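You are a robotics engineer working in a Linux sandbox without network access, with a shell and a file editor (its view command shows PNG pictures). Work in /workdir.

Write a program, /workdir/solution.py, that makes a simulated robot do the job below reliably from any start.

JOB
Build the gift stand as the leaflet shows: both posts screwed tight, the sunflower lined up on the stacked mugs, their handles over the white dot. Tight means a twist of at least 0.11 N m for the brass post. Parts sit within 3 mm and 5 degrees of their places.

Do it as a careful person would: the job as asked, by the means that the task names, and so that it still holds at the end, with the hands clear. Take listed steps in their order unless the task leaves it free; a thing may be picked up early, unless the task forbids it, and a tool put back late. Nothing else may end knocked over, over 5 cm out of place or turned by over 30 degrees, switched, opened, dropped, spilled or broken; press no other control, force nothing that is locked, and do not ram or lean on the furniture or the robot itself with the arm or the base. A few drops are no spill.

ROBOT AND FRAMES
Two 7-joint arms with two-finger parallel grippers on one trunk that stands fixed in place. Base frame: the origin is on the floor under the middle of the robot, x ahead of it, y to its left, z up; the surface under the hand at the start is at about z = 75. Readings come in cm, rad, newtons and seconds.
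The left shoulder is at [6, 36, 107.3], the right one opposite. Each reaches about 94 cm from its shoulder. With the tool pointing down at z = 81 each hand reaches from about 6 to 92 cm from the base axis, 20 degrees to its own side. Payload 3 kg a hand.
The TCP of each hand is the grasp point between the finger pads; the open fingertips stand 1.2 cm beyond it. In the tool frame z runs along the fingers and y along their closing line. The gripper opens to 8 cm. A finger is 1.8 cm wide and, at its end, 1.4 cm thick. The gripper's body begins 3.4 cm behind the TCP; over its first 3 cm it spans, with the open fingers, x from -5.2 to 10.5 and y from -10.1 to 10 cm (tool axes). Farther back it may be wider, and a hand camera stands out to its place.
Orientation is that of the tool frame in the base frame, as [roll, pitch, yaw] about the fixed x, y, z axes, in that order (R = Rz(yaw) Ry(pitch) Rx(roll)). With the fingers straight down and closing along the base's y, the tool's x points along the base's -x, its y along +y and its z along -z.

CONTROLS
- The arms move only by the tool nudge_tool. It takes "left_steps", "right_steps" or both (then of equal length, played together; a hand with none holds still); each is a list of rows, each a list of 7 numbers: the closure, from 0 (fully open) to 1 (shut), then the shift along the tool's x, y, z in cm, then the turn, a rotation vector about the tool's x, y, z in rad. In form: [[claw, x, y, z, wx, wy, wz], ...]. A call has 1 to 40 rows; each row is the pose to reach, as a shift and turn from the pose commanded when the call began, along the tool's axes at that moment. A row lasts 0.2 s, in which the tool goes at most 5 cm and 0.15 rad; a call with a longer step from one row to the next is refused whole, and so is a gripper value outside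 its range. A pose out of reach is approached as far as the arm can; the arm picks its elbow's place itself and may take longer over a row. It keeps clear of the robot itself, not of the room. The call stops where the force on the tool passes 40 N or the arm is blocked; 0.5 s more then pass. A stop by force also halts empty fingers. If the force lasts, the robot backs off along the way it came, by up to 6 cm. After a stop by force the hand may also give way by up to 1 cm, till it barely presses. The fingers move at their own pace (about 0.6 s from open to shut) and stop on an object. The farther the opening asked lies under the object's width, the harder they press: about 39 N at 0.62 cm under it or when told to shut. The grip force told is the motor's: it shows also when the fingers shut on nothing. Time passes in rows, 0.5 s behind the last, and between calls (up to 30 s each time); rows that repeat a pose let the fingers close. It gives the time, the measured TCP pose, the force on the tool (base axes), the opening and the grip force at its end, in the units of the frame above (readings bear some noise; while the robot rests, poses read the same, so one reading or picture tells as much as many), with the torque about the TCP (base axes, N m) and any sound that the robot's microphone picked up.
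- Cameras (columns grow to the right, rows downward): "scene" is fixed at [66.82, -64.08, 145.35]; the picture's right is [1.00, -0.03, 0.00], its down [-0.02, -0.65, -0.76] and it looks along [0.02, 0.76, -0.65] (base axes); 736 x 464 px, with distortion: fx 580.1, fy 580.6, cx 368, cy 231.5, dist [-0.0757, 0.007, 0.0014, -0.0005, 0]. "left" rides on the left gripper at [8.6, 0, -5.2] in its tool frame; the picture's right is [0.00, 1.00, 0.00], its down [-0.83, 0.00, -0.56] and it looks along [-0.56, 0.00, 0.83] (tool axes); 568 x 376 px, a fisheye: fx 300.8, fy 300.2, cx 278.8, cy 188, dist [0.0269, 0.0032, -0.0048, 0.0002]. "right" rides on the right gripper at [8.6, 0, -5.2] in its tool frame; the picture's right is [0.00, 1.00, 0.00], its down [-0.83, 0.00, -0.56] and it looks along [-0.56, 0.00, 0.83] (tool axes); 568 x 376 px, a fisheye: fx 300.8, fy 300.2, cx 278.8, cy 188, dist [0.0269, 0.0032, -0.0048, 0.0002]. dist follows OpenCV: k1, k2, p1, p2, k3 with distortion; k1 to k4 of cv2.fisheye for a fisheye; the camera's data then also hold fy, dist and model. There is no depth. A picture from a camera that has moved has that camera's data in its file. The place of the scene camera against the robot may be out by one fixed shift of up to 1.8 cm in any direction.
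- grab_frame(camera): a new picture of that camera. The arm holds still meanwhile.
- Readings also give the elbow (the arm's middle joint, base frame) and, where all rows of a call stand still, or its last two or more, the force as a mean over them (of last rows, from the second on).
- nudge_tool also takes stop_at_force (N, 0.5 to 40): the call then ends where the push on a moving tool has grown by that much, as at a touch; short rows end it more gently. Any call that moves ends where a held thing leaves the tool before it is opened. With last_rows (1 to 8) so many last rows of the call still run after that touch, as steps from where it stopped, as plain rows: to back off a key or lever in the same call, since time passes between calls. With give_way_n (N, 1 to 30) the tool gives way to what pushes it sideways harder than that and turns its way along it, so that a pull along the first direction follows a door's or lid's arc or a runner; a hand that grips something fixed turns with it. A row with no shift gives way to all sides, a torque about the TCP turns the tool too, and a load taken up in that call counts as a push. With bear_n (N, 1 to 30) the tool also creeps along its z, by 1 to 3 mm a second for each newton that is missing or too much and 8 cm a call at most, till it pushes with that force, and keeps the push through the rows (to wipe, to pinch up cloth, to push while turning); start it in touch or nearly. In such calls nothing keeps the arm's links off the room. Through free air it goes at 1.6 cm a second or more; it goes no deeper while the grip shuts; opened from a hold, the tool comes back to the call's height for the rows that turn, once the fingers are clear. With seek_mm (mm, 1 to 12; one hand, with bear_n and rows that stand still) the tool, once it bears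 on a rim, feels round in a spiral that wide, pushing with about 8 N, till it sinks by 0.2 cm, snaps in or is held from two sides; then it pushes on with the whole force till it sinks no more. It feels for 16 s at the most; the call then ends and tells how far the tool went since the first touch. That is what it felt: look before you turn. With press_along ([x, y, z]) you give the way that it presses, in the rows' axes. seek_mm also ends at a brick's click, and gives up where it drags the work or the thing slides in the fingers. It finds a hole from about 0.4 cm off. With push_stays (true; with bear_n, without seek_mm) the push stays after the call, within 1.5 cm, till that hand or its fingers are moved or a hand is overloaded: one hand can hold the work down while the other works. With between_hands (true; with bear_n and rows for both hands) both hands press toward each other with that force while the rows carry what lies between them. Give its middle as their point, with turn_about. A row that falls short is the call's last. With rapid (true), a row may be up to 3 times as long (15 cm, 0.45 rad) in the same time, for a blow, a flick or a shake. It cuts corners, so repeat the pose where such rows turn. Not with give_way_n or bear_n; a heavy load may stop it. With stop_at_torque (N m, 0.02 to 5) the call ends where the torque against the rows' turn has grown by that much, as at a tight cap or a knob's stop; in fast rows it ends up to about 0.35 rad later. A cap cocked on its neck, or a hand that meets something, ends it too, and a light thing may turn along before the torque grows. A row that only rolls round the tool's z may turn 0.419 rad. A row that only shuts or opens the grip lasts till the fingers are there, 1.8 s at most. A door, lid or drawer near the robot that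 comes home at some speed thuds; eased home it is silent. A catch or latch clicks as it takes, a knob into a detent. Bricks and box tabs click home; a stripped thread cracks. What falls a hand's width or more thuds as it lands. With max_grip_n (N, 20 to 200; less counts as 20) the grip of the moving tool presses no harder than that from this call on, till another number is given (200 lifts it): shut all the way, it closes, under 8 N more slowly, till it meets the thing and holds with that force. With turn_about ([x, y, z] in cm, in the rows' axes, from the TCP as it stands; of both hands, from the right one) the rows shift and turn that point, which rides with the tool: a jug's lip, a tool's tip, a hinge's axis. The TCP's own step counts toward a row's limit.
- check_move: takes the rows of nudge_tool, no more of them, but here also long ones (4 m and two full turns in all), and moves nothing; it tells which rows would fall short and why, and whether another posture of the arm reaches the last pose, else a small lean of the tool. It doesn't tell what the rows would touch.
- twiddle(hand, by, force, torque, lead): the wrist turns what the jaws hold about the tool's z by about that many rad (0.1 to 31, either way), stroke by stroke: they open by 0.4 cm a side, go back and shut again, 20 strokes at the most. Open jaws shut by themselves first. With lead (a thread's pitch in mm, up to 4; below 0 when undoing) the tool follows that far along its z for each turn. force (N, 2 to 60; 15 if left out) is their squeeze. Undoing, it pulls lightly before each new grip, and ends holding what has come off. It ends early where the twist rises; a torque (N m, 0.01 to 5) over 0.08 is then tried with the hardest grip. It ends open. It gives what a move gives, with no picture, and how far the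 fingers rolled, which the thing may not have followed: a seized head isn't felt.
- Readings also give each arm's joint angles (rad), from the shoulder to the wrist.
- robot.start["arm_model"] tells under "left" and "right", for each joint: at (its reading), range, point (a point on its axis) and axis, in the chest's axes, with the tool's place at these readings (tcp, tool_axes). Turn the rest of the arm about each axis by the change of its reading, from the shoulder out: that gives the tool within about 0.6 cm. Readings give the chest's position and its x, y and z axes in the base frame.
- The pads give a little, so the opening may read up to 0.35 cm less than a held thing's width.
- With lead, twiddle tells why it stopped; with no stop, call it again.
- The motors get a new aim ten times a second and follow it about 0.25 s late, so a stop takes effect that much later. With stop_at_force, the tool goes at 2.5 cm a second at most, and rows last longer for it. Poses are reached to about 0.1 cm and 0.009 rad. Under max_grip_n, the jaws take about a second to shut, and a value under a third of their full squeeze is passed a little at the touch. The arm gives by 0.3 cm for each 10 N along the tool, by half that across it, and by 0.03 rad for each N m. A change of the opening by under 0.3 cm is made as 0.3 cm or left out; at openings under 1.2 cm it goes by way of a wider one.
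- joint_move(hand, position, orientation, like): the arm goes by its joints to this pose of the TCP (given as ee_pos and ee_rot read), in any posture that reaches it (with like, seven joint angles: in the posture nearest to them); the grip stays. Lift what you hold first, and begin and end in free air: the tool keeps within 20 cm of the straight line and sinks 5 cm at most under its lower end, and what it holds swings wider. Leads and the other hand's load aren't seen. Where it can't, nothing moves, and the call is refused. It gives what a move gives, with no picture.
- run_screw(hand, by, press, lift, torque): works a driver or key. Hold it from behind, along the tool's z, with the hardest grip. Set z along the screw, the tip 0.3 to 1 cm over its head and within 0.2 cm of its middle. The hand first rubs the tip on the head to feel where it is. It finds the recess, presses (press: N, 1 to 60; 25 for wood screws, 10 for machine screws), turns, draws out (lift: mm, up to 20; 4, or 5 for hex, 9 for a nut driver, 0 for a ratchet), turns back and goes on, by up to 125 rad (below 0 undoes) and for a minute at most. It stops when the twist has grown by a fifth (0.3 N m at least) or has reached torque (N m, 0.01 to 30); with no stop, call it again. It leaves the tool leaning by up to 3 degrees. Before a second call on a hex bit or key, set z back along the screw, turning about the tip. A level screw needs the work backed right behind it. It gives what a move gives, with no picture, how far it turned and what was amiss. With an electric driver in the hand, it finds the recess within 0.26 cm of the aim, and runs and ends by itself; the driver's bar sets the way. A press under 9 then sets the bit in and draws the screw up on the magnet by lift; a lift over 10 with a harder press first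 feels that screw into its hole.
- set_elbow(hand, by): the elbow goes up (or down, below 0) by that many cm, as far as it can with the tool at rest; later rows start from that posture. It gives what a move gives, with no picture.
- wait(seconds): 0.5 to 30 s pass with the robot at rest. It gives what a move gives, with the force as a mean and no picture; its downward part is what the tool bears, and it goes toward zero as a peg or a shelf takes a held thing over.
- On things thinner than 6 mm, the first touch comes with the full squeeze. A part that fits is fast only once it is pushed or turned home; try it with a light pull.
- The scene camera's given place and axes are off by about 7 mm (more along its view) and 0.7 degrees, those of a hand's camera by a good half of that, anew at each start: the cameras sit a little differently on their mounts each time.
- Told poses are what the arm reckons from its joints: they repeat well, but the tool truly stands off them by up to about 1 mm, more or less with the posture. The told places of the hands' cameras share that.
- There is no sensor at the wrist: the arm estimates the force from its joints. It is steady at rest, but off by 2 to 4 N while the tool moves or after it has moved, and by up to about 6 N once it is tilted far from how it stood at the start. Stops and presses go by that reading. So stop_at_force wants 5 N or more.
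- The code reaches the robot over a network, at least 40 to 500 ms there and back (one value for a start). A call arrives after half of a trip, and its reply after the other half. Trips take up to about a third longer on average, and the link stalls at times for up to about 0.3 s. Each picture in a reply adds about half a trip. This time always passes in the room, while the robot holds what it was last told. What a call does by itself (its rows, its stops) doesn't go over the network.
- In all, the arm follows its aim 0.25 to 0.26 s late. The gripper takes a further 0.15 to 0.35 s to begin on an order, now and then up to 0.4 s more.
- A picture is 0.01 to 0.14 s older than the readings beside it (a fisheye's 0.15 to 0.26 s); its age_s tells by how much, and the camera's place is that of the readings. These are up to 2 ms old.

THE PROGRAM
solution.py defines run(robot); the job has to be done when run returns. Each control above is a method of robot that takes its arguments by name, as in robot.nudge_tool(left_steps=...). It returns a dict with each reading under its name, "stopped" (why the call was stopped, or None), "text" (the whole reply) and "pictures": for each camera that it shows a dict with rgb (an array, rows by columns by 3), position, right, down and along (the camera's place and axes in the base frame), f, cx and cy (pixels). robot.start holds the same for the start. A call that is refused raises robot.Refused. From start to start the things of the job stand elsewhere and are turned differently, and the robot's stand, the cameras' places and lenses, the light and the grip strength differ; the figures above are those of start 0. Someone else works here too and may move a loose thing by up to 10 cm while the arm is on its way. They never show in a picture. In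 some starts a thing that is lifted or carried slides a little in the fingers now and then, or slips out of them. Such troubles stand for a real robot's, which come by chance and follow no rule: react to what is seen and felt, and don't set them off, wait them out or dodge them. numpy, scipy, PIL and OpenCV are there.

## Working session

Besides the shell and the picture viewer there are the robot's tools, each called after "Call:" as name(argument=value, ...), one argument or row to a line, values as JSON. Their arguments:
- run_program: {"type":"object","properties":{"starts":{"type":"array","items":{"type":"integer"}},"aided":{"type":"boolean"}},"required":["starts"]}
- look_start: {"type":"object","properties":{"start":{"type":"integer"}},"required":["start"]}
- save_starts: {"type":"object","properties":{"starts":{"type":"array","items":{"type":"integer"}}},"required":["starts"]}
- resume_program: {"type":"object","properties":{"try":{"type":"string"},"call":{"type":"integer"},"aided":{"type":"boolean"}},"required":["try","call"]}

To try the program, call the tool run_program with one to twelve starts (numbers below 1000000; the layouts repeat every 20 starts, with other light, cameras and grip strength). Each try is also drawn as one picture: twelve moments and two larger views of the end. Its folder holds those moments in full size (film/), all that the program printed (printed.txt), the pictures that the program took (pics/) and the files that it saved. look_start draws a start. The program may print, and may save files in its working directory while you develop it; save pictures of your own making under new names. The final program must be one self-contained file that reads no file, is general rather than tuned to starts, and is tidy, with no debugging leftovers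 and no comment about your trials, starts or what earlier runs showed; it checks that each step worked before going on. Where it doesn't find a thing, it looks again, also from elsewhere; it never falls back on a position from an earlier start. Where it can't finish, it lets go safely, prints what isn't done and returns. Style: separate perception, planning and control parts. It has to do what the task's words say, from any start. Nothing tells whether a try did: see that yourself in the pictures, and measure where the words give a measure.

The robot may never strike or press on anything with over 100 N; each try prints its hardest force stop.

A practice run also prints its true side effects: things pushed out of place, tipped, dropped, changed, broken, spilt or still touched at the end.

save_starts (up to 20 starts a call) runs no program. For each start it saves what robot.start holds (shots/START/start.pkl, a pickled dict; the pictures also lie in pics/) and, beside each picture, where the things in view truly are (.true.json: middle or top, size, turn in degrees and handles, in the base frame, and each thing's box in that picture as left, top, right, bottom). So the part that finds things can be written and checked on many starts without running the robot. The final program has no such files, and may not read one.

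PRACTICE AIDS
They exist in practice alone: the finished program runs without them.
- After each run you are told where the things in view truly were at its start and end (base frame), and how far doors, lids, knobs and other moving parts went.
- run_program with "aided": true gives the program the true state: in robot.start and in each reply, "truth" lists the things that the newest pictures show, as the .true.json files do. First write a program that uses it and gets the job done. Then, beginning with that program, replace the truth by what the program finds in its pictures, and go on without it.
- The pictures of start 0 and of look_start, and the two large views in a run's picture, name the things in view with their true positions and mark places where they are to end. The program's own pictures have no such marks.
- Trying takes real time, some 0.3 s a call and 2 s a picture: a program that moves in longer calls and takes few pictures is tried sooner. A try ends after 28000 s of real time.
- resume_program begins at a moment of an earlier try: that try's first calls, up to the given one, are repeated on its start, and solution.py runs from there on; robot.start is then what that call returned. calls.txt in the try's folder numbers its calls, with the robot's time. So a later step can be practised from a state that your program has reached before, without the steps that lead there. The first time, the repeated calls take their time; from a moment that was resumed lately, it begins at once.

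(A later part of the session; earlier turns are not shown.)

```bash
cd /workdir && cat src/c_kit.py src/c_robot.py src/f_arm.py
```

```text
# ======================================================================================
# The kit: the shapes of its parts, each standing on z = 0 of its own frame
# ======================================================================================

STUDS = [(3.6, 5.0), (3.6, -5.0)]
RECESS = (-1.4, 0.0)
SLOTS = [(-1.6, y) for y in (7.6, -7.6, 10.6, -10.6)]
BASE_HEIGHT = 2.0
BASE = Shape(
    [block(11.6, 26, -BASE_HEIGHT, 0), *(rod(0.55, 0, 1.2, stud) for stud in STUDS)],
    rectangle((0, 0, 0), 5.8 * X, 13 * Y, 0.8),
    circle((-1.4, -4.3, 0.04), 1.2, 24, contrast=LIGHTER),
    *(rectangle((*slot, 0), 3.56 * X, 0.3 * Y, contrast=-LIGHTER) for slot in SLOTS))

POST = Shape(
    [rod(1.3, 0, 3), rod(0.95, 3, 16.3), rod(2.1, 16.3, 19.1), rod(0.66, 19.1, 20.6)],
    flanks(1.3, 0, 2.9, 0.2, contrast=-MORE_BLUE),
    flanks(0.95, 3.3, 15.9, 0.6, contrast=-MORE_BLUE),
    flanks(2.1, 16.5, 19.1, 0.25, contrast=-MORE_BLUE),
    flanks(0.66, 19.1, 20.2, 0.25, contrast=-MORE_BLUE),
    circle((0, 0, 0), 1.3, 16, contrast=-MORE_BLUE),
    circle((0, 0, 19.1), 2.1, 20))

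MUG = Shape(
    [rod(5.5, 0, 5), block(1.8, 0.6, 1.1, 4.5, (3.6, 0))],
    tube(circle((0, 0, 5), 5.09, 36, radius=0.22, contrast=LIGHTER)),
    tube(oval((2.75, 0, 2.83), 1.52 * X, 1.4 * Z, 14, 1.25, radius=0.3)),
    flanks(5.5, 0.6, 4.5),
    *(line((2.66, y, 0.6), (2.66, y, 4.5), unit([-0.2, y, 0]), face=unit([2.66, y, 0])) for y in (0.72, -0.72)))

COASTER = Shape(
    [block(7, 0.5, 0, 7)],
    *(oval(3.5 * Z + 0.25 * face, 1.25 * X, 1.25 * Z, 24, contrast=-LIGHTER, face=face) for face in (Y, -Y)),
    *(line(3.5 * Z + out - run + depth * face, 3.5 * Z + out + run + depth * face, outward, **look)
      for face in (Y, -Y) for out, run in sides_of(3.5 * X, 3.5 * Z) for depth, outward, look in (
          (0.15, face, dict(contrast=-MORE_BLUE, face=unit(out))), (0.25, unit(out), dict(face=-unit(out))))))

SPOON = Shape(
    [rod(0.5, 0, 7.3), rod(1.25, 7.3, 7.7), block(1.7, 0.3, 7.7, 9.6), block(1.1, 0.2, 9.6, 10.4)],
    flanks(0.53, 0.2, 7.2),
    circle((0, 0, 7.55), 0.87, 20, radius=0.18, contrast=MORE_BLUE),
    oval((0, 0, 8.9), 1.5 * Z, 0.86 * X, 24, 2.6, radius=0.1))

PIN_HOLES, SPOON_HOLES = (5.0, -5.0), (8.0, -8.0, 10.7, -10.7)
BAR = Shape(
    [block(2.4, 24.4, 0, 1.2)],
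    box_edges(block(2.4, 24.4, 0, 1.2), contrast=LIGHTER),
    *(circle((0, y, 1.2), 0.75, 12, contrast=-LIGHTER) for y in PIN_HOLES + SPOON_HOLES))


def boxes(*solids):
    return Shape(solids, *(box_edges(solid) for solid in solids))


BAR_REST = boxes(block(5, 1, 0, 1.2, (0, 6)), block(5, 1, 0, 1.2, (0, -6)), block(1, 11, 0, 0.4, (2, 0)))
POST_RACK = boxes(block(11.6, 5, 0, 4))
SPOON_RACK = boxes(block(13, 3, 0, 4.5))
COASTER_RACK = boxes(block(9, 13.2, 0, 1.6))
LEAFLET = Shape([block(0.4, 42, 0, 29.7, (0.2, 0))], rectangle(14.85 * Z, 21 * Y, 14.85 * Z, 1.5, contrast=LIGHTER))
LEAFLET_LEAN = 25 * DEG

# Each rack with the name and the shape of what it holds, and the places of those parts in it.
RACKS = {
    "post rack": (POST_RACK, "post", POST, [(x, 0, 0.4) for x in (-3.4, 3.4)]),
    "spoon rack": (SPOON_RACK, "spoon", SPOON, [(x, 0, 0.4) for x in (-4.95, -1.65, 1.65, 4.95)]),
    "coaster rack": (COASTER_RACK, "coaster", COASTER, [(0, y, 0.4) for y in (-4.95, -1.65, 1.65, 4.95)])}
MUG_HUES = {"green mug": 110, "teal mug": 178, "blue mug": 220, "orange mug": 22}


# ======================================================================================
# The robot's shape
# ======================================================================================

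FULL_OPENING = 8.0
CAMERA_AT = np.array([8.6, 0, -5.2])
FINGER = [(1.45, -0.4, 1.2), (1.8, -0.9, -0.4), (2.15, -1.6, -0.9), (2.55, -3.5, -1.6)]
HAND_BODY = [Solid((-1.7, -10.2, -5), (1.7, 10.2, -3.4)), Solid((-2.5, -10.2, -7.5), (2.5, 10.2, -5)),
             Solid((-3.1, -10.3, -12.6), (3.1, 10.3, -7.5)), Solid((-5.3, -1.7, -9.4), (-2, 1.7, -4.7)),
             Solid((7.4, -1.3, -8.4), (11, 1.3, -5)), Solid((3, -0.6, -10), (8, 0.6, -7)), rod(9, -25, -12.6)]

# The edges of the open fingers' pads, as the hand's own camera sees them.
PADS = Shape(
    [block(0.1, 0.1, -20, -19)],
    *(edge for side in (4.9, -4.9) for edge in (
        line((0.875, side, -0.5), (0.875, side, 0.91), side * Y, 0.17, contrast=-LIGHTER),
        line((0.875, side, -0.5), (-0.875, side, -0.5), side * Y, 0.2, contrast=-LIGHTER),
        line((0.875, 0.84 * side, 0.91), (0.875, side, 0.91), X + Z, 0.15),
        line((-1.04, 0.84 * side, -0.5), (-1.04, side, -0.5), -X - Z, 0.2))))


@lru_cache
def hand_shape(opening):
    return Shape([Solid((-0.9, side * opening / 2, back), (0.9, side * (opening / 2 + thickness), front))
                  for side in (1, -1) for thickness, back, front in FINGER] + HAND_BODY)


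# ======================================================================================
# Planning: what the arms reach, and ways that keep clear of things
# ======================================================================================

UPPER_ARM, FOREARM, FOREARM_SKEW = 32.66, 39.28, 12.1 * DEG
FLANGE_BACK, WRIST_OFFSET, LINK_RADIUS = 20.7, 8.8, 6.0
ROLL_MIDDLE, ROLL_RANGE = 45 * DEG, 164 * DEG
TRAVEL_CLEARANCE = 1.5


@dataclass
class Posture:
    """An arm's posture with the elbow up. Its ease is 1 well within the arm's limits and 0 at one."""
    flange: np.ndarray
    wrist: np.ndarray
    elbow: np.ndarray
    roll: np.ndarray
    ease: np.ndarray


@dataclass(frozen=True)
class Arm:
    """Rolls count about the tool's z, toward the side on which the last joint has more travel."""
    side: str
    sign: int

    @property
    def shoulder(self):
        return np.array([6, 36 * self.sign, 107.3])

    def posture(self, tools):
        fingers = tools[..., :3, 2]
        flange = tools[..., :3, 3] - FLANGE_BACK * fingers
        forearm = unit(flange - self.shoulder) - 0.2 * Z
        for _ in range(4):
            outward = unit(forearm - dot(forearm, fingers)[..., None] * fingers)
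            wrist = flange - WRIST_OFFSET * outward
            stretch, ahead = np.linalg.norm(wrist - self.shoulder, axis=-1), unit(wrist - self.shoulder)
            up = unit(Z - ahead[..., 2:] * ahead)
            cosine = (stretch ** 2 + FOREARM ** 2 - UPPER_ARM ** 2) / (2 * stretch * FOREARM)
            rise = np.arccos(np.minimum(cosine, 1))[..., None]
            forearm = ahead * np.cos(rise + FOREARM_SKEW) - up * np.sin(rise + FOREARM_SKEW)
        elbow = wrist - FOREARM * (ahead * np.cos(rise) - up * np.sin(rise))
        roll = np.arctan2(dot(outward, tools[..., :3, 1]), -dot(outward, tools[..., :3, 0]))
        roll = wrap(self.sign * roll - ROLL_MIDDLE)
        bend = np.arccos(np.clip(dot(forearm, fingers), -1, 1))
        ease = np.minimum.reduce([(UPPER_ARM + FOREARM - stretch) / 2.5, (ROLL_RANGE - np.abs(roll)) / 0.4,
                                  (bend - 0.1) / 0.45, np.ones_like(bend)])
        return Posture(flange, wrist, elbow, roll + ROLL_MIDDLE, ease)

    def parts(self, tool, opening):
        """The hand and the links behind it, as things."""
        posture = self.posture(tool)
        links = [(posture.flange, posture.wrist), (posture.wrist, posture.elbow)]
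        return [Thing("arm", hand_shape(round(opening, 1)), tool),
                *(Thing("arm", shape, pose(start, rot(swing(Z, end - start))))
                  for shape, (start, end) in zip(LINKS, links))]

    def unrolled(self, position, lean):
        azimuth = np.arctan2(*(position - self.shoulder)[1::-1])
        return rot([*lean, 0]) @ rot(Z * azimuth) @ TOOL_DOWN

    def coordinates(self, tool):
        """Position, lean and roll: straight lines in these keep the last joint within its travel."""
        lean = swing(-Z, tool[:3, 2])[:2]
        roll = self.sign * yaw_of(self.unrolled(tool[:3, 3], lean).T @ tool[:3, :3])
        joint = self.posture(tool).roll
        return np.r_[tool[:3, 3], lean, joint + wrap(roll - joint)]

    def leg(self, start, end, step, turn):
        """Poses from one (left out) to another, no further apart than a step and a turn."""
        first, last = self.coordinates(start), self.coordinates(end)
        count = max(1, int(np.ceil(gap(start, end)[0] / step)))
        while True:
            poses = [pose(at[:3], self.unrolled(at[:3], at[3:5]) @ rot(Z * self.sign * at[5]))
                     for at in np.linspace(first, last, count + 1)]
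            widest = max(gap(a, b)[1] for a, b in zip(poses, poses[1:]))
            if widest <= turn:
                return poses[1:]
            count = int(count * widest / turn) + 1


ARMS = [Arm("left", 1), Arm("right", -1)]
LINKS = [Shape([rod(2 * LINK_RADIUS - 1, -4, WRIST_OFFSET + 4)]), Shape([rod(2 * LINK_RADIUS, -4, FOREARM)])]


class Room:
    """The table's height and the things on it that the arms must keep clear of."""

    def __init__(self, table, things):
        self.table, self.points = table, surface_of(things)

    def clearance(self, arm, tool, opening, load=None):
        """How far an arm, and a load given in its tool's frame, are from the table and the things."""
        parts = arm.parts(tool, opening) + ([load.at(tool @ load.frame)] if load else [])
        lowest = min(apply(part.frame, part.shape.corners)[:, 2].min() for part in parts)
        return min(4 * (lowest - self.table), *(separation(part, self.points) for part in parts))


def detours(arm, tool):
    back = unit((arm.shoulder - tool[:3, 3]) * (1, 1, 0))
    return [shifted(tool, back * far + Z * high) for far in (0, 7, 15) for high in (0, 4, 9, 15, 22)]


def routes(room, arm, start, end, opening, load=None):
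    """Yields lists of waypoints from one tool pose to another, the shortest clear one first."""
    ends = [(tool, room.clearance(arm, tool, opening, load)) for tool in (start, end)]
    nodes = detours(arm, start) + detours(arm, end)
    last = len(nodes) // 2

    def passable(tool, share):
        need = min(TRAVEL_CLEARANCE, *(have - 0.25 + 0.1 * gap(tool, at)[0] for at, have in ends))
        return (arm.posture(tool).ease > -0.25
                and room.clearance(arm, tool, opening, load) > min(need, share * need))

    @lru_cache(None)
    def clear(first, second, share):
        return first == second or all(passable(tool, share)
                                      for tool in arm.leg(nodes[first], nodes[second], 1.5, 0.12)[::-1])

    def length(chain):
        return sum(gap(nodes[a], nodes[b])[0] + (a != b) for a, b in zip(chain, chain[1:]))

    chains = sorted(((0, out, back, last) for out in range(last) for back in range(last, len(nodes))), key=length)
    for share in (1.0, 0.4):
        for _, out, back, _ in chains:
            if clear(0, out, share) and clear(back, last, share) and clear(out, back, share):
                yield [nodes[index] for index in dict.fromkeys((out, back, last)) if index]
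```

```bash
cd /workdir && cat src/g_plan.py dev/dry.py dev/lay.py
```

```text
# ======================================================================================
# Planning: grasps, and transfers of a part from one place to another
# ======================================================================================

PAD_MIDDLE = 0.25
STAND_OFF = 5.0
LEAST_CLEARANCE, AMPLE_CLEARANCE, CLEARANCE_WORTH = 0.1, 0.7, 1.5


@dataclass(eq=False)
class Grasp:
    """The tool's pose in a part's frame, the part's width there, and the openings before and after."""
    tool: np.ndarray
    width: float
    opening: float
    release: float
    merit: float


def grasp(point, azimuth, pitch, camera_up, widths, merit):
    axes = tool_axes(azimuth * DEG, pitch * DEG, camera_up)
    return Grasp(pose(point - PAD_MIDDLE * axes[:, 2], axes), *widths, merit)


def bar_grasp(y, pitch, camera_up, tip_height, opening):
    height = tip_height + (1.2 - PAD_MIDDLE) * np.cos(pitch * DEG) + 0.9 * np.sin(pitch * DEG)
    merit = 0.2 * (opening - 4) - 0.02 * abs(y) - (0.004 if camera_up else 0.01) * pitch
    return grasp((0, y, height), -90, pitch, camera_up, (2.4, opening, opening), merit)


def turns_about_z(count):
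    return np.array([upright((0, 0, 0), 2 * np.pi * index / count) for index in range(count)])


@dataclass
class Handling:
    """How a kind of part is held, which of its poses look alike, and how far it is lifted off its place."""
    grasps: list
    symmetries: np.ndarray
    lift: float


HANDLING = {
    POST: Handling([grasp((0, 0, 17.7), 0, pitch, True, (2.1, 4.5, 3.4), -0.01 * abs(pitch - 35))
                    for pitch in (25, 35, 45, 55)], turns_about_z(24), 5.0),
    MUG: Handling([grasp((0, 0, 3.9), azimuth + flip, pitch, up, (5.5, 8.0, 7.0), -0.01 * abs(pitch - 15 - 20 * up))
                   for azimuth in range(-60, 61, 10) for flip in (0, 180)
                   for up, pitches in ((True, (0, 15, 30, 42, 52)), (False, (10, 20, 30))) for pitch in pitches],
                  turns_about_z(1), 2.0),
    COASTER: Handling([grasp((x, 0, 6.2), 0, pitch, True, (0.5, 1.5, 1.0), -0.01 * abs(pitch - 35) - 0.05 * abs(x))
                       for x in (0, -1.4, -2.7) for pitch in (15, 25, 35, 45, 55)], turns_about_z(2), 2.5),
    BAR: Handling([bar_grasp(y, pitch, up, *fingers) for y in np.arange(-11, 11.1, 0.5)
                   for up, pitches in ((True, (0, 15, 30, 40)), (False, (0, 10, 20))) for pitch in pitches
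                   for fingers in ((0.2, 4.0), (0.3, 2.9))], turns_about_z(2), 2.5),
    SPOON: Handling([grasp((0, 0, 9.3), 0, pitch, True, (0.4, 1.6, 0.9), -0.01 * abs(pitch - 40))
                     for pitch in (30, 40, 50)], turns_about_z(2), 5.0)}


@dataclass
class Access:
    """A way for an arm to get at a part in a pose: the grasp, and the shift from it to the stand-off."""
    arm: Arm
    grasp: Grasp
    frame: np.ndarray
    retreat: np.ndarray
    score: float

    @property
    def tool(self):
        return self.frame @ self.grasp.tool


def ease_at(arm, frames, grasps, lift):
    """For each grasp and frame: the arm's ease at the grasp and with the part lifted."""
    tools = frames[None] @ np.array([one.tool for one in grasps])[:, None]
    return np.minimum(arm.posture(tools).ease, arm.posture(pose(lift * Z) @ tools).ease)


class Site:
    """Where a part is to be taken from or put, with the ways to get at it there by each (arm, grasp).

    The part may also be put tilted about its own y axis, by any of the given tilts.
    """

    def __init__(self, room, part, taking, lift=None, tilts=(0.0,)):
        handling = HANDLING[part.shape]
        self.room, self.part, self.taking, self.lift = room, part, taking, lift or handling.lift
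        self.frames = np.concatenate([part.frame @ pose(rotation=rot(Y * tilt)) @ handling.symmetries
                                      for tilt in tilts])
        merits = np.repeat(-3 * np.abs(tilts), len(handling.symmetries))
        self.scores, self.found = {}, {}
        for arm in ARMS:
            for one, ease in zip(handling.grasps, ease_at(arm, self.frames, handling.grasps, self.lift)):
                if ease.max() > 0:
                    self.scores[arm, one] = np.where(ease > 0, np.sqrt(np.abs(ease)) + merits + one.merit, -9)

    def hope(self, key):
        """The best score that an access by this arm and grasp can have, as far as is known."""
        if key in self.found:
            return self.found[key].score if self.found[key] else -9
        return self.scores[key].max() + CLEARANCE_WORTH if key in self.scores else -9

    def access(self, key):
        if key not in self.found:
            best, scores = None, self.scores[key]
            for index in np.argsort(-scores):
                if scores[index] > -9 and (best is None or best.score < scores[index] + CLEARANCE_WORTH - 0.1):
                    new = self.examine(*key, self.frames[index], scores[index])
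                    best = new if new and (best is None or new.score > best.score) else best
            self.found[key] = best
        return self.found[key]

    def examine(self, arm, one, frame, score):
        tool, opening = frame @ one.tool, one.opening if self.taking else one.release
        own = self.part.at(frame).surface()

        def clearance(shifts, opening, least, leaving):
            for there in (shifted(tool, shift) for shift in shifts):
                if least > LEAST_CLEARANCE:
                    least = min(least, self.room.clearance(arm, there, opening))
                    if leaving:
                        apart = separation(arm.parts(there, opening)[0], own, AMPLE_CLEARANCE)
                        least = least if apart > (opening - one.width) / 2 - 0.05 else min(least, apart)
            return least

        least = clearance([0 * Z], opening, AMPLE_CLEARANCE, True)
        least = clearance(np.outer((0.3, 1), self.lift * Z), one.width, least, False)
        best, retreat = LEAST_CLEARANCE, None
        for way in (-tool[:3, 2], Z, unit(-tool[:3, 2] * (1, 1, 0) + 0.2 * Z)):
            if best < least - 0.03 and arm.posture(shifted(tool, STAND_OFF * way)).ease > 0:
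                have = clearance(np.outer((0.8, 2.2, STAND_OFF), way), opening, least, True)
                best, retreat = (have, STAND_OFF * way) if have > best + 0.02 else (best, retreat)
        if retreat is not None:
            return Access(arm, one, frame, retreat, score + CLEARANCE_WORTH * best / AMPLE_CLEARANCE)

    def leading(self, count):
        """Some of the best accesses."""
        keys = sorted(self.scores, key=lambda key: -self.hope(key))
        return list(itertools.islice(filter(None, map(self.access, keys)), count))


@dataclass
class Transfer:
    pick: Access
    put: Access
    score: float


def transfers(source, target):
    """Yields the ways to carry a part between two sites with one grasp, the best first."""
    def hope(key):
        ends = source.hope(key), target.hope(key)
        return 0.7 * min(ends) + 0.15 * sum(ends) if min(ends) > -9 else -9

    hopes = {key: hope(key) for key in target.scores if hope(key) > -9}
    while hopes:
        key = max(hopes, key=hopes.get)
        expected = hopes.pop(key)
        if target.access(key) and source.access(key):
            if hope(key) > expected - 0.05:
                yield Transfer(source.access(key), target.access(key), hope(key))
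            else:
                hopes[key] = hope(key)


def depth_in(area, points):
    return min(cv2.pointPolygonTest(area, (float(x), float(y)), True) for x, y, _ in points)


def stopovers(source, target, area):
    """Yields transfers to a free spot within an area of the table, from which the part can go on to the target."""
    part, symmetries = source.part, HANDLING[source.part.shape].symmetries
    places = [place for place in np.r_[area.mean(0), target.room.table] + lattice(0.7 * np.ptp(area, axis=0), 2.5)
              if depth_in(area, [place]) > 3 and np.linalg.norm(target.room.points - place, axis=1).min() > 3.5]
    spots = np.array([pose(place) @ turn for place in places for turn in turns_about_z(24)[:24 // len(symmetries)]])
    frames, hopes = (spots[:, None] @ symmetries).reshape(-1, 4, 4), []
    for site in (source, target):
        hope = np.full(len(spots), -9.0)
        for end in site.leading(30):
            ease = ease_at(end.arm, frames, [end.grasp], 2).reshape(len(spots), -1).max(1)
            hope = np.maximum(hope, np.where(ease > 0, np.minimum(end.score, 1.5 + ease + end.grasp.merit), -9))
        hopes.append(hope)
    for index in np.argsort(-np.min(hopes, 0) - 0.1 * np.sum(hopes, 0))[:np.sum(np.min(hopes, 0) > -9)]:
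        spot = part.at(spots[index])
        if depth_in(area, apply(spot.frame, part.shape.corners)) > -3 and separation(spot, target.room.points, 3) > 2.5:
            onward = next(transfers(Site(target.room, spot, True), target), None)
            there = onward and next(transfers(source, Site(source.room, spot, False, 2.0)), None)
            if there:
                yield Transfer(there.pick, there.put, min(there.score, onward.score))
from lib import *
from lay import LAY
def world(st):
    T=LAY[st]; g=lambda k:[t for t in T if k in t['name']]; s=g('brass')[0]['centre'][1]+17; W={}
    def add(n,sh,f): W[n]=Thing(n,sh,f)
    add('base',BASE,upright((81.9,3.5+s,77))); add('rest',BAR_REST,upright((71.75,3.5+s,75)))
    for (n,(sh,pn,ps,pl)),p in zip(RACKS.items(),((85.2,-17),(69.85,-17),(63.2,-4.03))):
        add(n,sh,upright((p[0],p[1]+s,75)))
        for i,q in enumerate(pl): add('%s %d'%(pn,i+1),ps,W[n].frame@pose(q))
    for n in MUG_HUES:
        t=g(n.split()[0]+' st')[0]; add(n,MUG,upright(np.r_[t['centre'][:2],75]-.85*heading(t['yaw']*DEG),t['yaw']*DEG))
    t=g('bamboo')[0]; add('bar',BAR,upright(np.r_[t['centre'][:2],t['foot_top_z'][0]],(t['yaw']+90)*DEG))
    return W
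def desc(a):
    R=a.tool[:3,:3]; f=R[:,2]; up=R[:,0]@(unit(f*[1,1,0]) if np.hypot(*f[:2])>.05 else X)>0
    return '%s az%.0f p%.0f%s %.1f'%(a.arm.side[0],np.arctan2(*(f if np.hypot(*f[:2])>.05 else R[:,0])[1::-1])/DEG,np.arccos(-f[2])/DEG,'U' if up else 'D',a.score)
if __name__=='__main__':
  for st in map(int,sys.argv[1:]):
    W=world(st); B=W['base'].frame; t0=time.time(); out=[]
    area=cv2.convexHull(np.concatenate([t.surface() for t in W.values()])[:,:2].astype(np.float32))[:,0]
    room=lambda n,*more:Room(75,[t for k,t in W.items() if k!=n]+list(more))
    def group(names,goals,lift,tilts=(0,),extra=(),only_stage=False):
        names=list(names); goals=list(goals)
        while names:
            sh=W[names[0]]
            P={n:Site(room(n),W[n],True) for n in names}
            G=[Site(room(names[0] if len(names)==1 else None,*extra),sh.at(g),False,lift,np.array(tilts)*DEG) for g in goals]
            best=[max(((tr.score,n,i,tr) for n in names for tr in itertools.islice(transfers(P[n],G[i]),1)),default=(-9,names[0],i,None),key=lambda x:x[0]) for i in range(len(goals))]
            sc,n,i,tr=min(best,key=lambda x:x[0])
            if only_stage:
                later=next(transfers(Site(room(n,*extra),W[n],True),G[i]),None)
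                if later and later.score>1.2: return
                sc=-9
            if sc<1.3 and sh.shape in (MUG,BAR):
                so=max(itertools.islice(stopovers(P[n],G[i],area),4),default=None,key=lambda t:t.score)
                if so and so.score>sc+.3:
                    W[n].frame=so.put.frame; out.append('%s STAGE[%s > %s @%s]'%(n,desc(so.pick),desc(so.put),tw(W[n].frame)[[0,1,5]].round()))
                    if only_stage: return
                    continue
            if sc<-8: out.append('%s FAIL(%d,%d)'%(n,len(P[n].leading(5)),len(G[i].leading(5))))
            else: out.append('%s[%s > %s]'%(n,desc(tr.pick),desc(tr.put)))
            if only_stage: return
            W[n].frame=goals.pop(i); names.remove(n)
    group(['post 1','post 2'],[B@pose((*p,0)) for p in STUDS],2)
    for k,n in enumerate(MUG_HUES): group([n],[B@upright((*RECESS,-.3+4.6*k),-np.pi/2)],1.5)
    CG=[B@pose((*p,-1.2)) for p in SLOTS]; BG=[B@pose((3.6,0,19.1))]
    group(['bar'],BG,2.5,(0,-3,-6),[Thing('c',COASTER,g) for g in CG],True)
    group(['coaster %d'%i for i in (1,2,3,4)],CG,2)
    group(['bar'],BG,2.5,(0,-3,-6))
    group(['spoon %d'%i for i in (1,2,3,4)],[B@pose((3.6,y,20.3-7.3)) for y in SPOON_HOLES],8.2)
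    print(st,round(time.time()-t0),'; '.join(out).replace(' mug','').replace('coaster ','c').replace('spoon ','s'))
import json,numpy as np,pickle
LAY={}
for s in range(20):
    T={}
    for c in ('scene','left','right'):
        d=json.load(open(f'/workdir/shots/{s}/pics/000_{c}.true.json'))
        for t in (d if isinstance(d,list) else d.get('things',d)): T[(t['name'],tuple(t['centre']))]=t
    LAY[s]=list(T.values())
if __name__=='__main__':
    for s,T in LAY.items():
        g=lambda k:[t for t in T if k in t['name']]
        print(s,[t['centre'][1] for t in g('brass')][:1],*['%s(%.0f,%.0f,%d)'%(k[0],g(k)[0]['centre'][0],g(k)[0]['centre'][1],g(k)[0]['yaw']) if g(k) else k[0]+'?' for k in ('green st','teal st','blue st','orange st','bamboo')],{t['foot_top_z'][0] for t in g('mug')})
```

```bash
cd /workdir && cat src/d_vision.py src/e_scene.py
```

```text
# ======================================================================================
# Perception: cameras, and fitting outlines to the edges in their pictures
# ======================================================================================

@dataclass(eq=False)
class Offset:
    """A small correction to a camera's told pose, in the camera's own axes."""
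    frame: np.ndarray = field(default_factory=pose)


class View:
    """A picture, with the camera that took it and the things that may hide others in it."""

    def __init__(self, picture, mount, arms, things):
        self.picture = picture
        self.lens = [picture[key] for key in ("model", "f", "fy", "cx", "cy", "dist")]
        axes = np.array([picture["right"], picture["down"], picture["along"]]).T
        self.told = pose(picture["position"], Rotation.from_matrix(axes).as_matrix())
        self.mount, self.offset, self.arms, self.things, self.grains = mount, Offset(), arms, things, {}
        self.image = cv2.GaussianBlur(np.asarray(picture["rgb"], np.float32) / 255, (0, 0), 0.6)

    @property
    def frame(self):
        return self.told @ self.mount.frame @ self.offset.frame

    @property
    def eye(self):
        return self.frame[:3, 3]

    def project(self, points):
        model, fx, fy, cx, cy, k = self.lens
        x, y, z = np.moveaxis(apply(inverse(self.frame), points), -1, 0)
        if model == "fisheye":
            radius = np.hypot(x, y) + 1e-9
            angle = np.minimum(np.arctan2(radius, z), 1.5)
            scale = angle * np.polyval([*k[3::-1], 1], angle ** 2) / radius
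            u, v = x * scale, y * scale
        else:
            x, y = (np.clip(side / np.maximum(z, 1e-3), -1.5, 1.5) for side in (x, y))
            square = x * x + y * y
            scale = np.polyval([k[4], k[1], k[0], 1], square)
            u = x * scale + 2 * k[2] * x * y + k[3] * (square + 2 * x * x)
            v = y * scale + 2 * k[3] * x * y + k[2] * (square + 2 * y * y)
        return np.stack([fx * u + cx, fy * v + cy], -1)

    def inside(self, pixels, margin=3):
        size = np.array(self.image.shape[1::-1])
        return np.all((pixels > margin) & (pixels < size - 1 - margin), axis=-1)

    def sees(self, points, name=None):
        seen = self.inside(self.project(points))
        for thing in (*self.arms, *self.things.values()):
            if thing.name != name and seen.any():
                seen &= ~thing.hides(self.eye, points)
        return seen

    def sample(self, pixels, image=None):
        return cv2.remap(self.image if image is None else image, pixels.astype(np.float32), None,
                         cv2.INTER_LINEAR, borderMode=cv2.BORDER_REPLICATE)


@dataclass
class Trace:
    """The visible contour points of a thing in a view."""
    points: np.ndarray
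    pixels: np.ndarray
    normals: np.ndarray
    contrast: np.ndarray
    rows: np.ndarray


def trace(view, thing):
    rows = moved(thing.shape.outline, thing.frame)
    sight, tangents = unit(rows["centre"] - view.eye), rows["tangent"]
    across = np.cross(tangents, sight)
    facing = np.sum(unit(across) * rows["outward"], 1)
    sides = unit(across) * (np.where(facing < 0, -1, 1) * rows["flip"])[:, None]
    points = rows["centre"] + sides * rows["radius"][:, None]
    seen = (np.linalg.norm(across, axis=1) > 0.08) & view.sees(points + 0.08 * sides, thing.name)
    seen &= ~thing.hides(view.eye, points + 0.05 * sides)
    seen &= (np.abs(facing) > 0.15) | ~rows["outward"].any(1)
    seen &= (np.sum(rows["face"] * sight, 1) < -0.15) | ~rows["face"].any(1)
    points, tangents, sides = points[seen], tangents[seen], sides[seen]
    pixels = view.project(points)
    normals = unit(view.project(points + 0.01 * tangents) - pixels) @ [[0, 1], [-1, 0]]
    normals *= np.sign(np.sum(normals * (view.project(points + 0.01 * sides) - pixels), 1))[:, None]
    return Trace(points, pixels, normals, rows["contrast"][seen], np.flatnonzero(seen))


def strength(change, contrast):
    """How well a change of colour per pixel, from outside to inside, suits the contrast."""
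    return np.where(contrast.any(-1), np.sum(change * contrast, -1), np.linalg.norm(change, axis=-1))


def nearest_edges(view, traced, reach):
    """For each contour point: how many pixels outward its edge lies, and how clear that is (0 to 1)."""
    steps = np.arange(-reach - 1.0, reach + 1.01, 0.5)
    colours = view.sample(traced.pixels[:, None] + steps[:, None] * traced.normals[:, None])
    slope = strength(colours[:, :-2] - colours[:, 2:], traced.contrast[:, None])
    before, here, after = slope[:, :-2], slope[:, 1:-1], slope[:, 2:]
    peaks = (here >= before) & (here > after) & (here > FAINTEST_EDGE)
    best = np.argmax(peaks * here * np.exp(-(steps[2:-2] / reach) ** 2), axis=1)
    before, here, after, found = (a[np.arange(len(best)), best] for a in (before, here, after, peaks))
    shift = 0.25 * (after - before) / np.maximum(2 * here - before - after, 1e-6)
    return (steps[2:-2][best] + shift) * found, found * np.minimum(here / CLEAR_EDGE, 1)


FAINTEST_EDGE, CLEAR_EDGE = 0.012, 0.04
EDGE_NOISE = 1.0


def twist(values):
    return pose(values[:3], rot(values[3:]))


def leverage(pull, points, frame):
    """How the points' image distances change as they move with a frame, in that frame's axes."""
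    turn = frame[:3, :3]
    return np.hstack([pull @ turn, np.cross(points - frame[:3, 3], pull) @ turn])


def fit(pairs, freedoms, reaches=(4, 3, 2, 2, 2)):
    """Moves things and camera offsets until the outlines of the (view, thing) pairs meet their edges.

    freedoms gives, for each thing or offset that may move, the twists by which it is uncertain.
    """
    starts = {item: item.frame.copy() for item in freedoms}
    slots = {item: slice(6 * i, 6 * i + 6) for i, item in enumerate(freedoms)}
    values = np.zeros(6 * len(freedoms))
    for reach in reaches:
        normal, drift = np.eye(len(values)), -values
        for view, thing in pairs:
            traced = trace(view, thing)
            if not len(traced.points):
                continue
            misses, clarity = nearest_edges(view, traced, reach)
            shifts = view.project(traced.points[:, None] + 0.01 * np.eye(3)) - traced.pixels[:, None]
            pull = np.einsum("ijk,ik->ij", shifts, traced.normals) / 0.01
            rows = np.zeros((len(pull), len(values)))
            for item, frame, sign in ((thing, thing.frame, 1), (view.mount, view.frame, -1),
                                      (view.offset, view.frame, -1)):
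                if item in slots:
                    rows[:, slots[item]] = sign * leverage(pull, traced.points, frame) @ freedoms[item]
            weights = clarity / (1 + (misses / (0.15 * reach ** 1.7)) ** 2) / EDGE_NOISE ** 2
            normal += rows.T @ (rows * weights[:, None])
            drift += rows.T @ (weights * misses)
        values += np.linalg.solve(normal, drift)
        for item, start in starts.items():
            item.frame = start @ twist(freedoms[item] @ values[slots[item]])


def freedom(shifts, turns, about=None):
    """Uncertainties along and about the axes of a pose, which is given in the item's own frame."""
    about = pose() if about is None else about
    axes = about[:3, :3]
    return np.block([[axes * shifts, np.cross(about[:3, 3], axes.T).T * turns], [0 * axes, axes * turns]])


def on_level(frame, shift=0.5, turn=0.1, tilt=0.0):
    """The freedom of a thing that rests on a level surface."""
    return freedom((shift, shift, 0.01), (tilt, tilt, turn), pose(rotation=frame[:3, :3].T))


def support(views, thing):
    """The share of a thing's visible outline that lies on an edge."""
    hits = []
    for view in views:
        traced = trace(view, thing)
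        if len(traced.points):
            misses, clarity = nearest_edges(view, traced, 2)
            hits.extend(clarity * (np.abs(misses) < 0.9))
    return np.sum(hits) / max(len(hits), 20)


def grain(view, blur):
    """The picture without the lens's distortion: which way its edges run (as doubled angles), and its extent."""
    if blur not in view.grains:
        across, down = np.meshgrid(*(np.arange(-half, half + 1) / view.lens[1] for half in FLAT_HALF))
        pixels = view.project(apply(view.frame, np.stack([across, down, np.ones_like(down)], -1)))
        flat = view.sample(pixels)
        gx, gy = (cv2.Sobel(flat, -1, *order) / 8 for order in ((1, 0), (0, 1)))
        doubled = np.stack([np.sum(gy * gy - gx * gx, -1), np.sum(-2 * gx * gy, -1)], -1)
        doubled /= np.linalg.norm(doubled, axis=-1, keepdims=True) + (CLEAR_EDGE / 2) ** 2
        inside = view.inside(pixels)[..., None].astype(np.float32)
        doubled = np.tanh(cv2.GaussianBlur(doubled * inside, (0, 0), blur) * (1 + 0.3 * blur))
        view.grains[blur] = np.dstack([doubled, inside])
    return view.grains[blur]


FLAT_HALF = (470, 300)


def agreement(views, shape, frames, shifts, step):
    """For each frame moved by each shift: how well the pictures' edges run along the shape's outline."""
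    outline = shape.outline[::(len(shape.outline) // (40 if len(shifts) > 1000 else 100)) | 1]
    scores, witnesses = np.zeros((2, len(frames), len(shifts)))
    for view in views:
        focal, back = np.float32(view.lens[1]), inverse(view.frame)
        range_ = np.linalg.norm(frames[0][:3, 3] + shifts.mean(0) - view.eye)
        edges = grain(view, max(1, round(0.6 * step * float(focal) / range_)))
        moves = (shifts @ back[:3, :3].T).T.astype(np.float32)[:, :, None]
        for score, witness, frame in zip(scores, witnesses, frames):
            rows = moved(outline, back @ frame)
            centre, tangent, face = (rows[name].T.astype(np.float32) for name in ("centre", "tangent", "face"))
            x, y, z = moves + centre[:, None]
            dx, dy = tangent[0] * z - x * tangent[2], tangent[1] * z - y * tangent[2]
            length = np.hypot(dx, dy) + 1e-6
            dx, dy, scale = dx / length, dy / length, focal / np.maximum(z, 0.1)
            side = (rows["radius"] * rows["flip"]).astype(np.float32)
            found = cv2.remap(edges, (x - side * dy) * scale + FLAT_HALF[0], (y + side * dx) * scale + FLAT_HALF[1],
                              cv2.INTER_LINEAR)
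            shown = x * face[0] + y * face[1] + z * face[2] <= 0
            score += np.mean(shown * (found[..., 0] * (dx * dx - dy * dy) + found[..., 1] * 2 * dx * dy), 1)
            witness += found[..., 2].mean(1)
    return scores / np.sqrt(witnesses + 0.5)


def lattice(reach, step, a=X, b=Y):
    """Shifts along two directions, as far as the reach (one number, or one for each direction)."""
    u, v = np.meshgrid(*(np.arange(-(far // step), far // step + 1) * step for far in np.broadcast_to(reach, 2)))
    return u.reshape(-1, 1) * a + v.reshape(-1, 1) * b


def spins(frame, span, step, axis=Z, centre=None):
    centre = frame[:3, 3] if centre is None else centre
    return [turned(frame, axis * angle, centre) for angle in np.arange(-(span // step), span // step + 1) * step]


def guesses(views, shape, frames, shifts, step):
    """Yields poses that lie apart, as (agreement, pose), the best agreeing first."""
    scores = agreement(views, shape, frames, shifts, step)
    best = scores.max(0)
    while best.max() > -np.inf:
        index = np.argmax(best)
        yield best[index], shifted(frames[np.argmax(scores[:, index])], shifts[index])
        best[np.linalg.norm(shifts - shifts[index], axis=1) < 1.6 * step] = -np.inf


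# ======================================================================================
# Perception: finding the kit
# ======================================================================================

TABLE_GUESS = np.array([76.0, 0.0, 75.0])
TABLE_REACH = (24, 42)
MOUNT_FREEDOM = freedom((0.4, 0.4, 0.8), 0.01)
SCENE_FREEDOM = freedom(1.0, 0.012)
POSE_FREEDOM = freedom(0.06, 0.001)


def sweep(views, shape, frame, reach, span, step):
    """Guesses for a thing that rests within a reach and a turn of a pose."""
    frames = spins(frame, span, min(0.25, (step + step ** 2) / shape.radius))
    return guesses(views, shape, frames, lattice(reach, step), step)


def settle(views, thing, tilt=0.0):
    fit([(view, thing) for view in views], {thing: on_level(thing.frame, tilt=tilt)})
    return support(views, thing)


def candidates(views, thing, reach, span=np.pi, count=6):
    """Where the pictures may show a thing around its resting pose, as (support, thing), the best first."""
    others = surface_of(other for other in views[0].things.values() if other.name != thing.name)

    def free(frame, reach, span, step):
        return (guess for guess in sweep(views, thing.shape, frame, reach, span, step)
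                if separation(thing.at(guess[1]), others, 0) > -0.75)

    pool = list(itertools.islice(free(thing.frame, reach, span, 0.8), 10 * count))
    for nearby, keep in ((1.3, 3 * count), (3.5, count)):
        finer = [next(free(frame, nearby, min(span, 1.5 / thing.shape.radius), 0.25), (-1, frame))
                 for _, frame in pool]
        pool = []
        for guess in best_first(finer):
            if len(pool) < keep and all(gap(guess[1], frame)[0] > 1 for _, frame in pool):
                pool.append(guess)
    found = [thing.at(frame) for _, frame in pool]
    return best_first([(settle(views, other), other) for other in found])


def hue_of(views, mug):
    """The hue of a mug's inner wall, in degrees."""
    wall = apply(mug.frame, circle((0, 0, 4.0), 4.6, 24)["centre"])
    colours = []
    for view in views:
        seen = view.sees(wall, mug.name) & (np.sum((apply(mug.frame, 4 * Z) - wall) * (view.eye - wall), 1) > 0)
        colours += list(view.sample(view.project(wall)[None])[0][seen])
    return cv2.cvtColor(np.float32([[np.median(colours or [ANY], axis=0)]]), cv2.COLOR_RGB2HSV)[0, 0, 0]


def calibrate(views, tools, base):
    """Fits the hand cameras' mounts and the base together to the base's and the finger pads' edges."""
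    mounts = {view.mount: MOUNT_FREEDOM for view in views}
    pads = [(View(view.picture, view.mount, [], {}), Thing("pads", PADS, tool)) for view, tool in zip(views, tools)]
    base.frame = next(sweep(views, BASE, base.frame, 4, 0.1, 0.6))[1]
    pairs = [(view, base) for view in views]
    fit(pairs, {**mounts, base: on_level(base.frame)}, (14, 14, 12, 10, 8, 6, 5, 4, 3))
    loose = {**mounts, base: freedom(1, (0.001, 0.001, 0.05)), **{view.offset: POSE_FREEDOM for view in views}}
    fit(pairs, loose, (3, 2, 2))
    for view in views:
        view.offset.frame = pose()
    fit(pairs + pads, loose, (8, 6, 5, 4, 3, 2, 2, 2))
```

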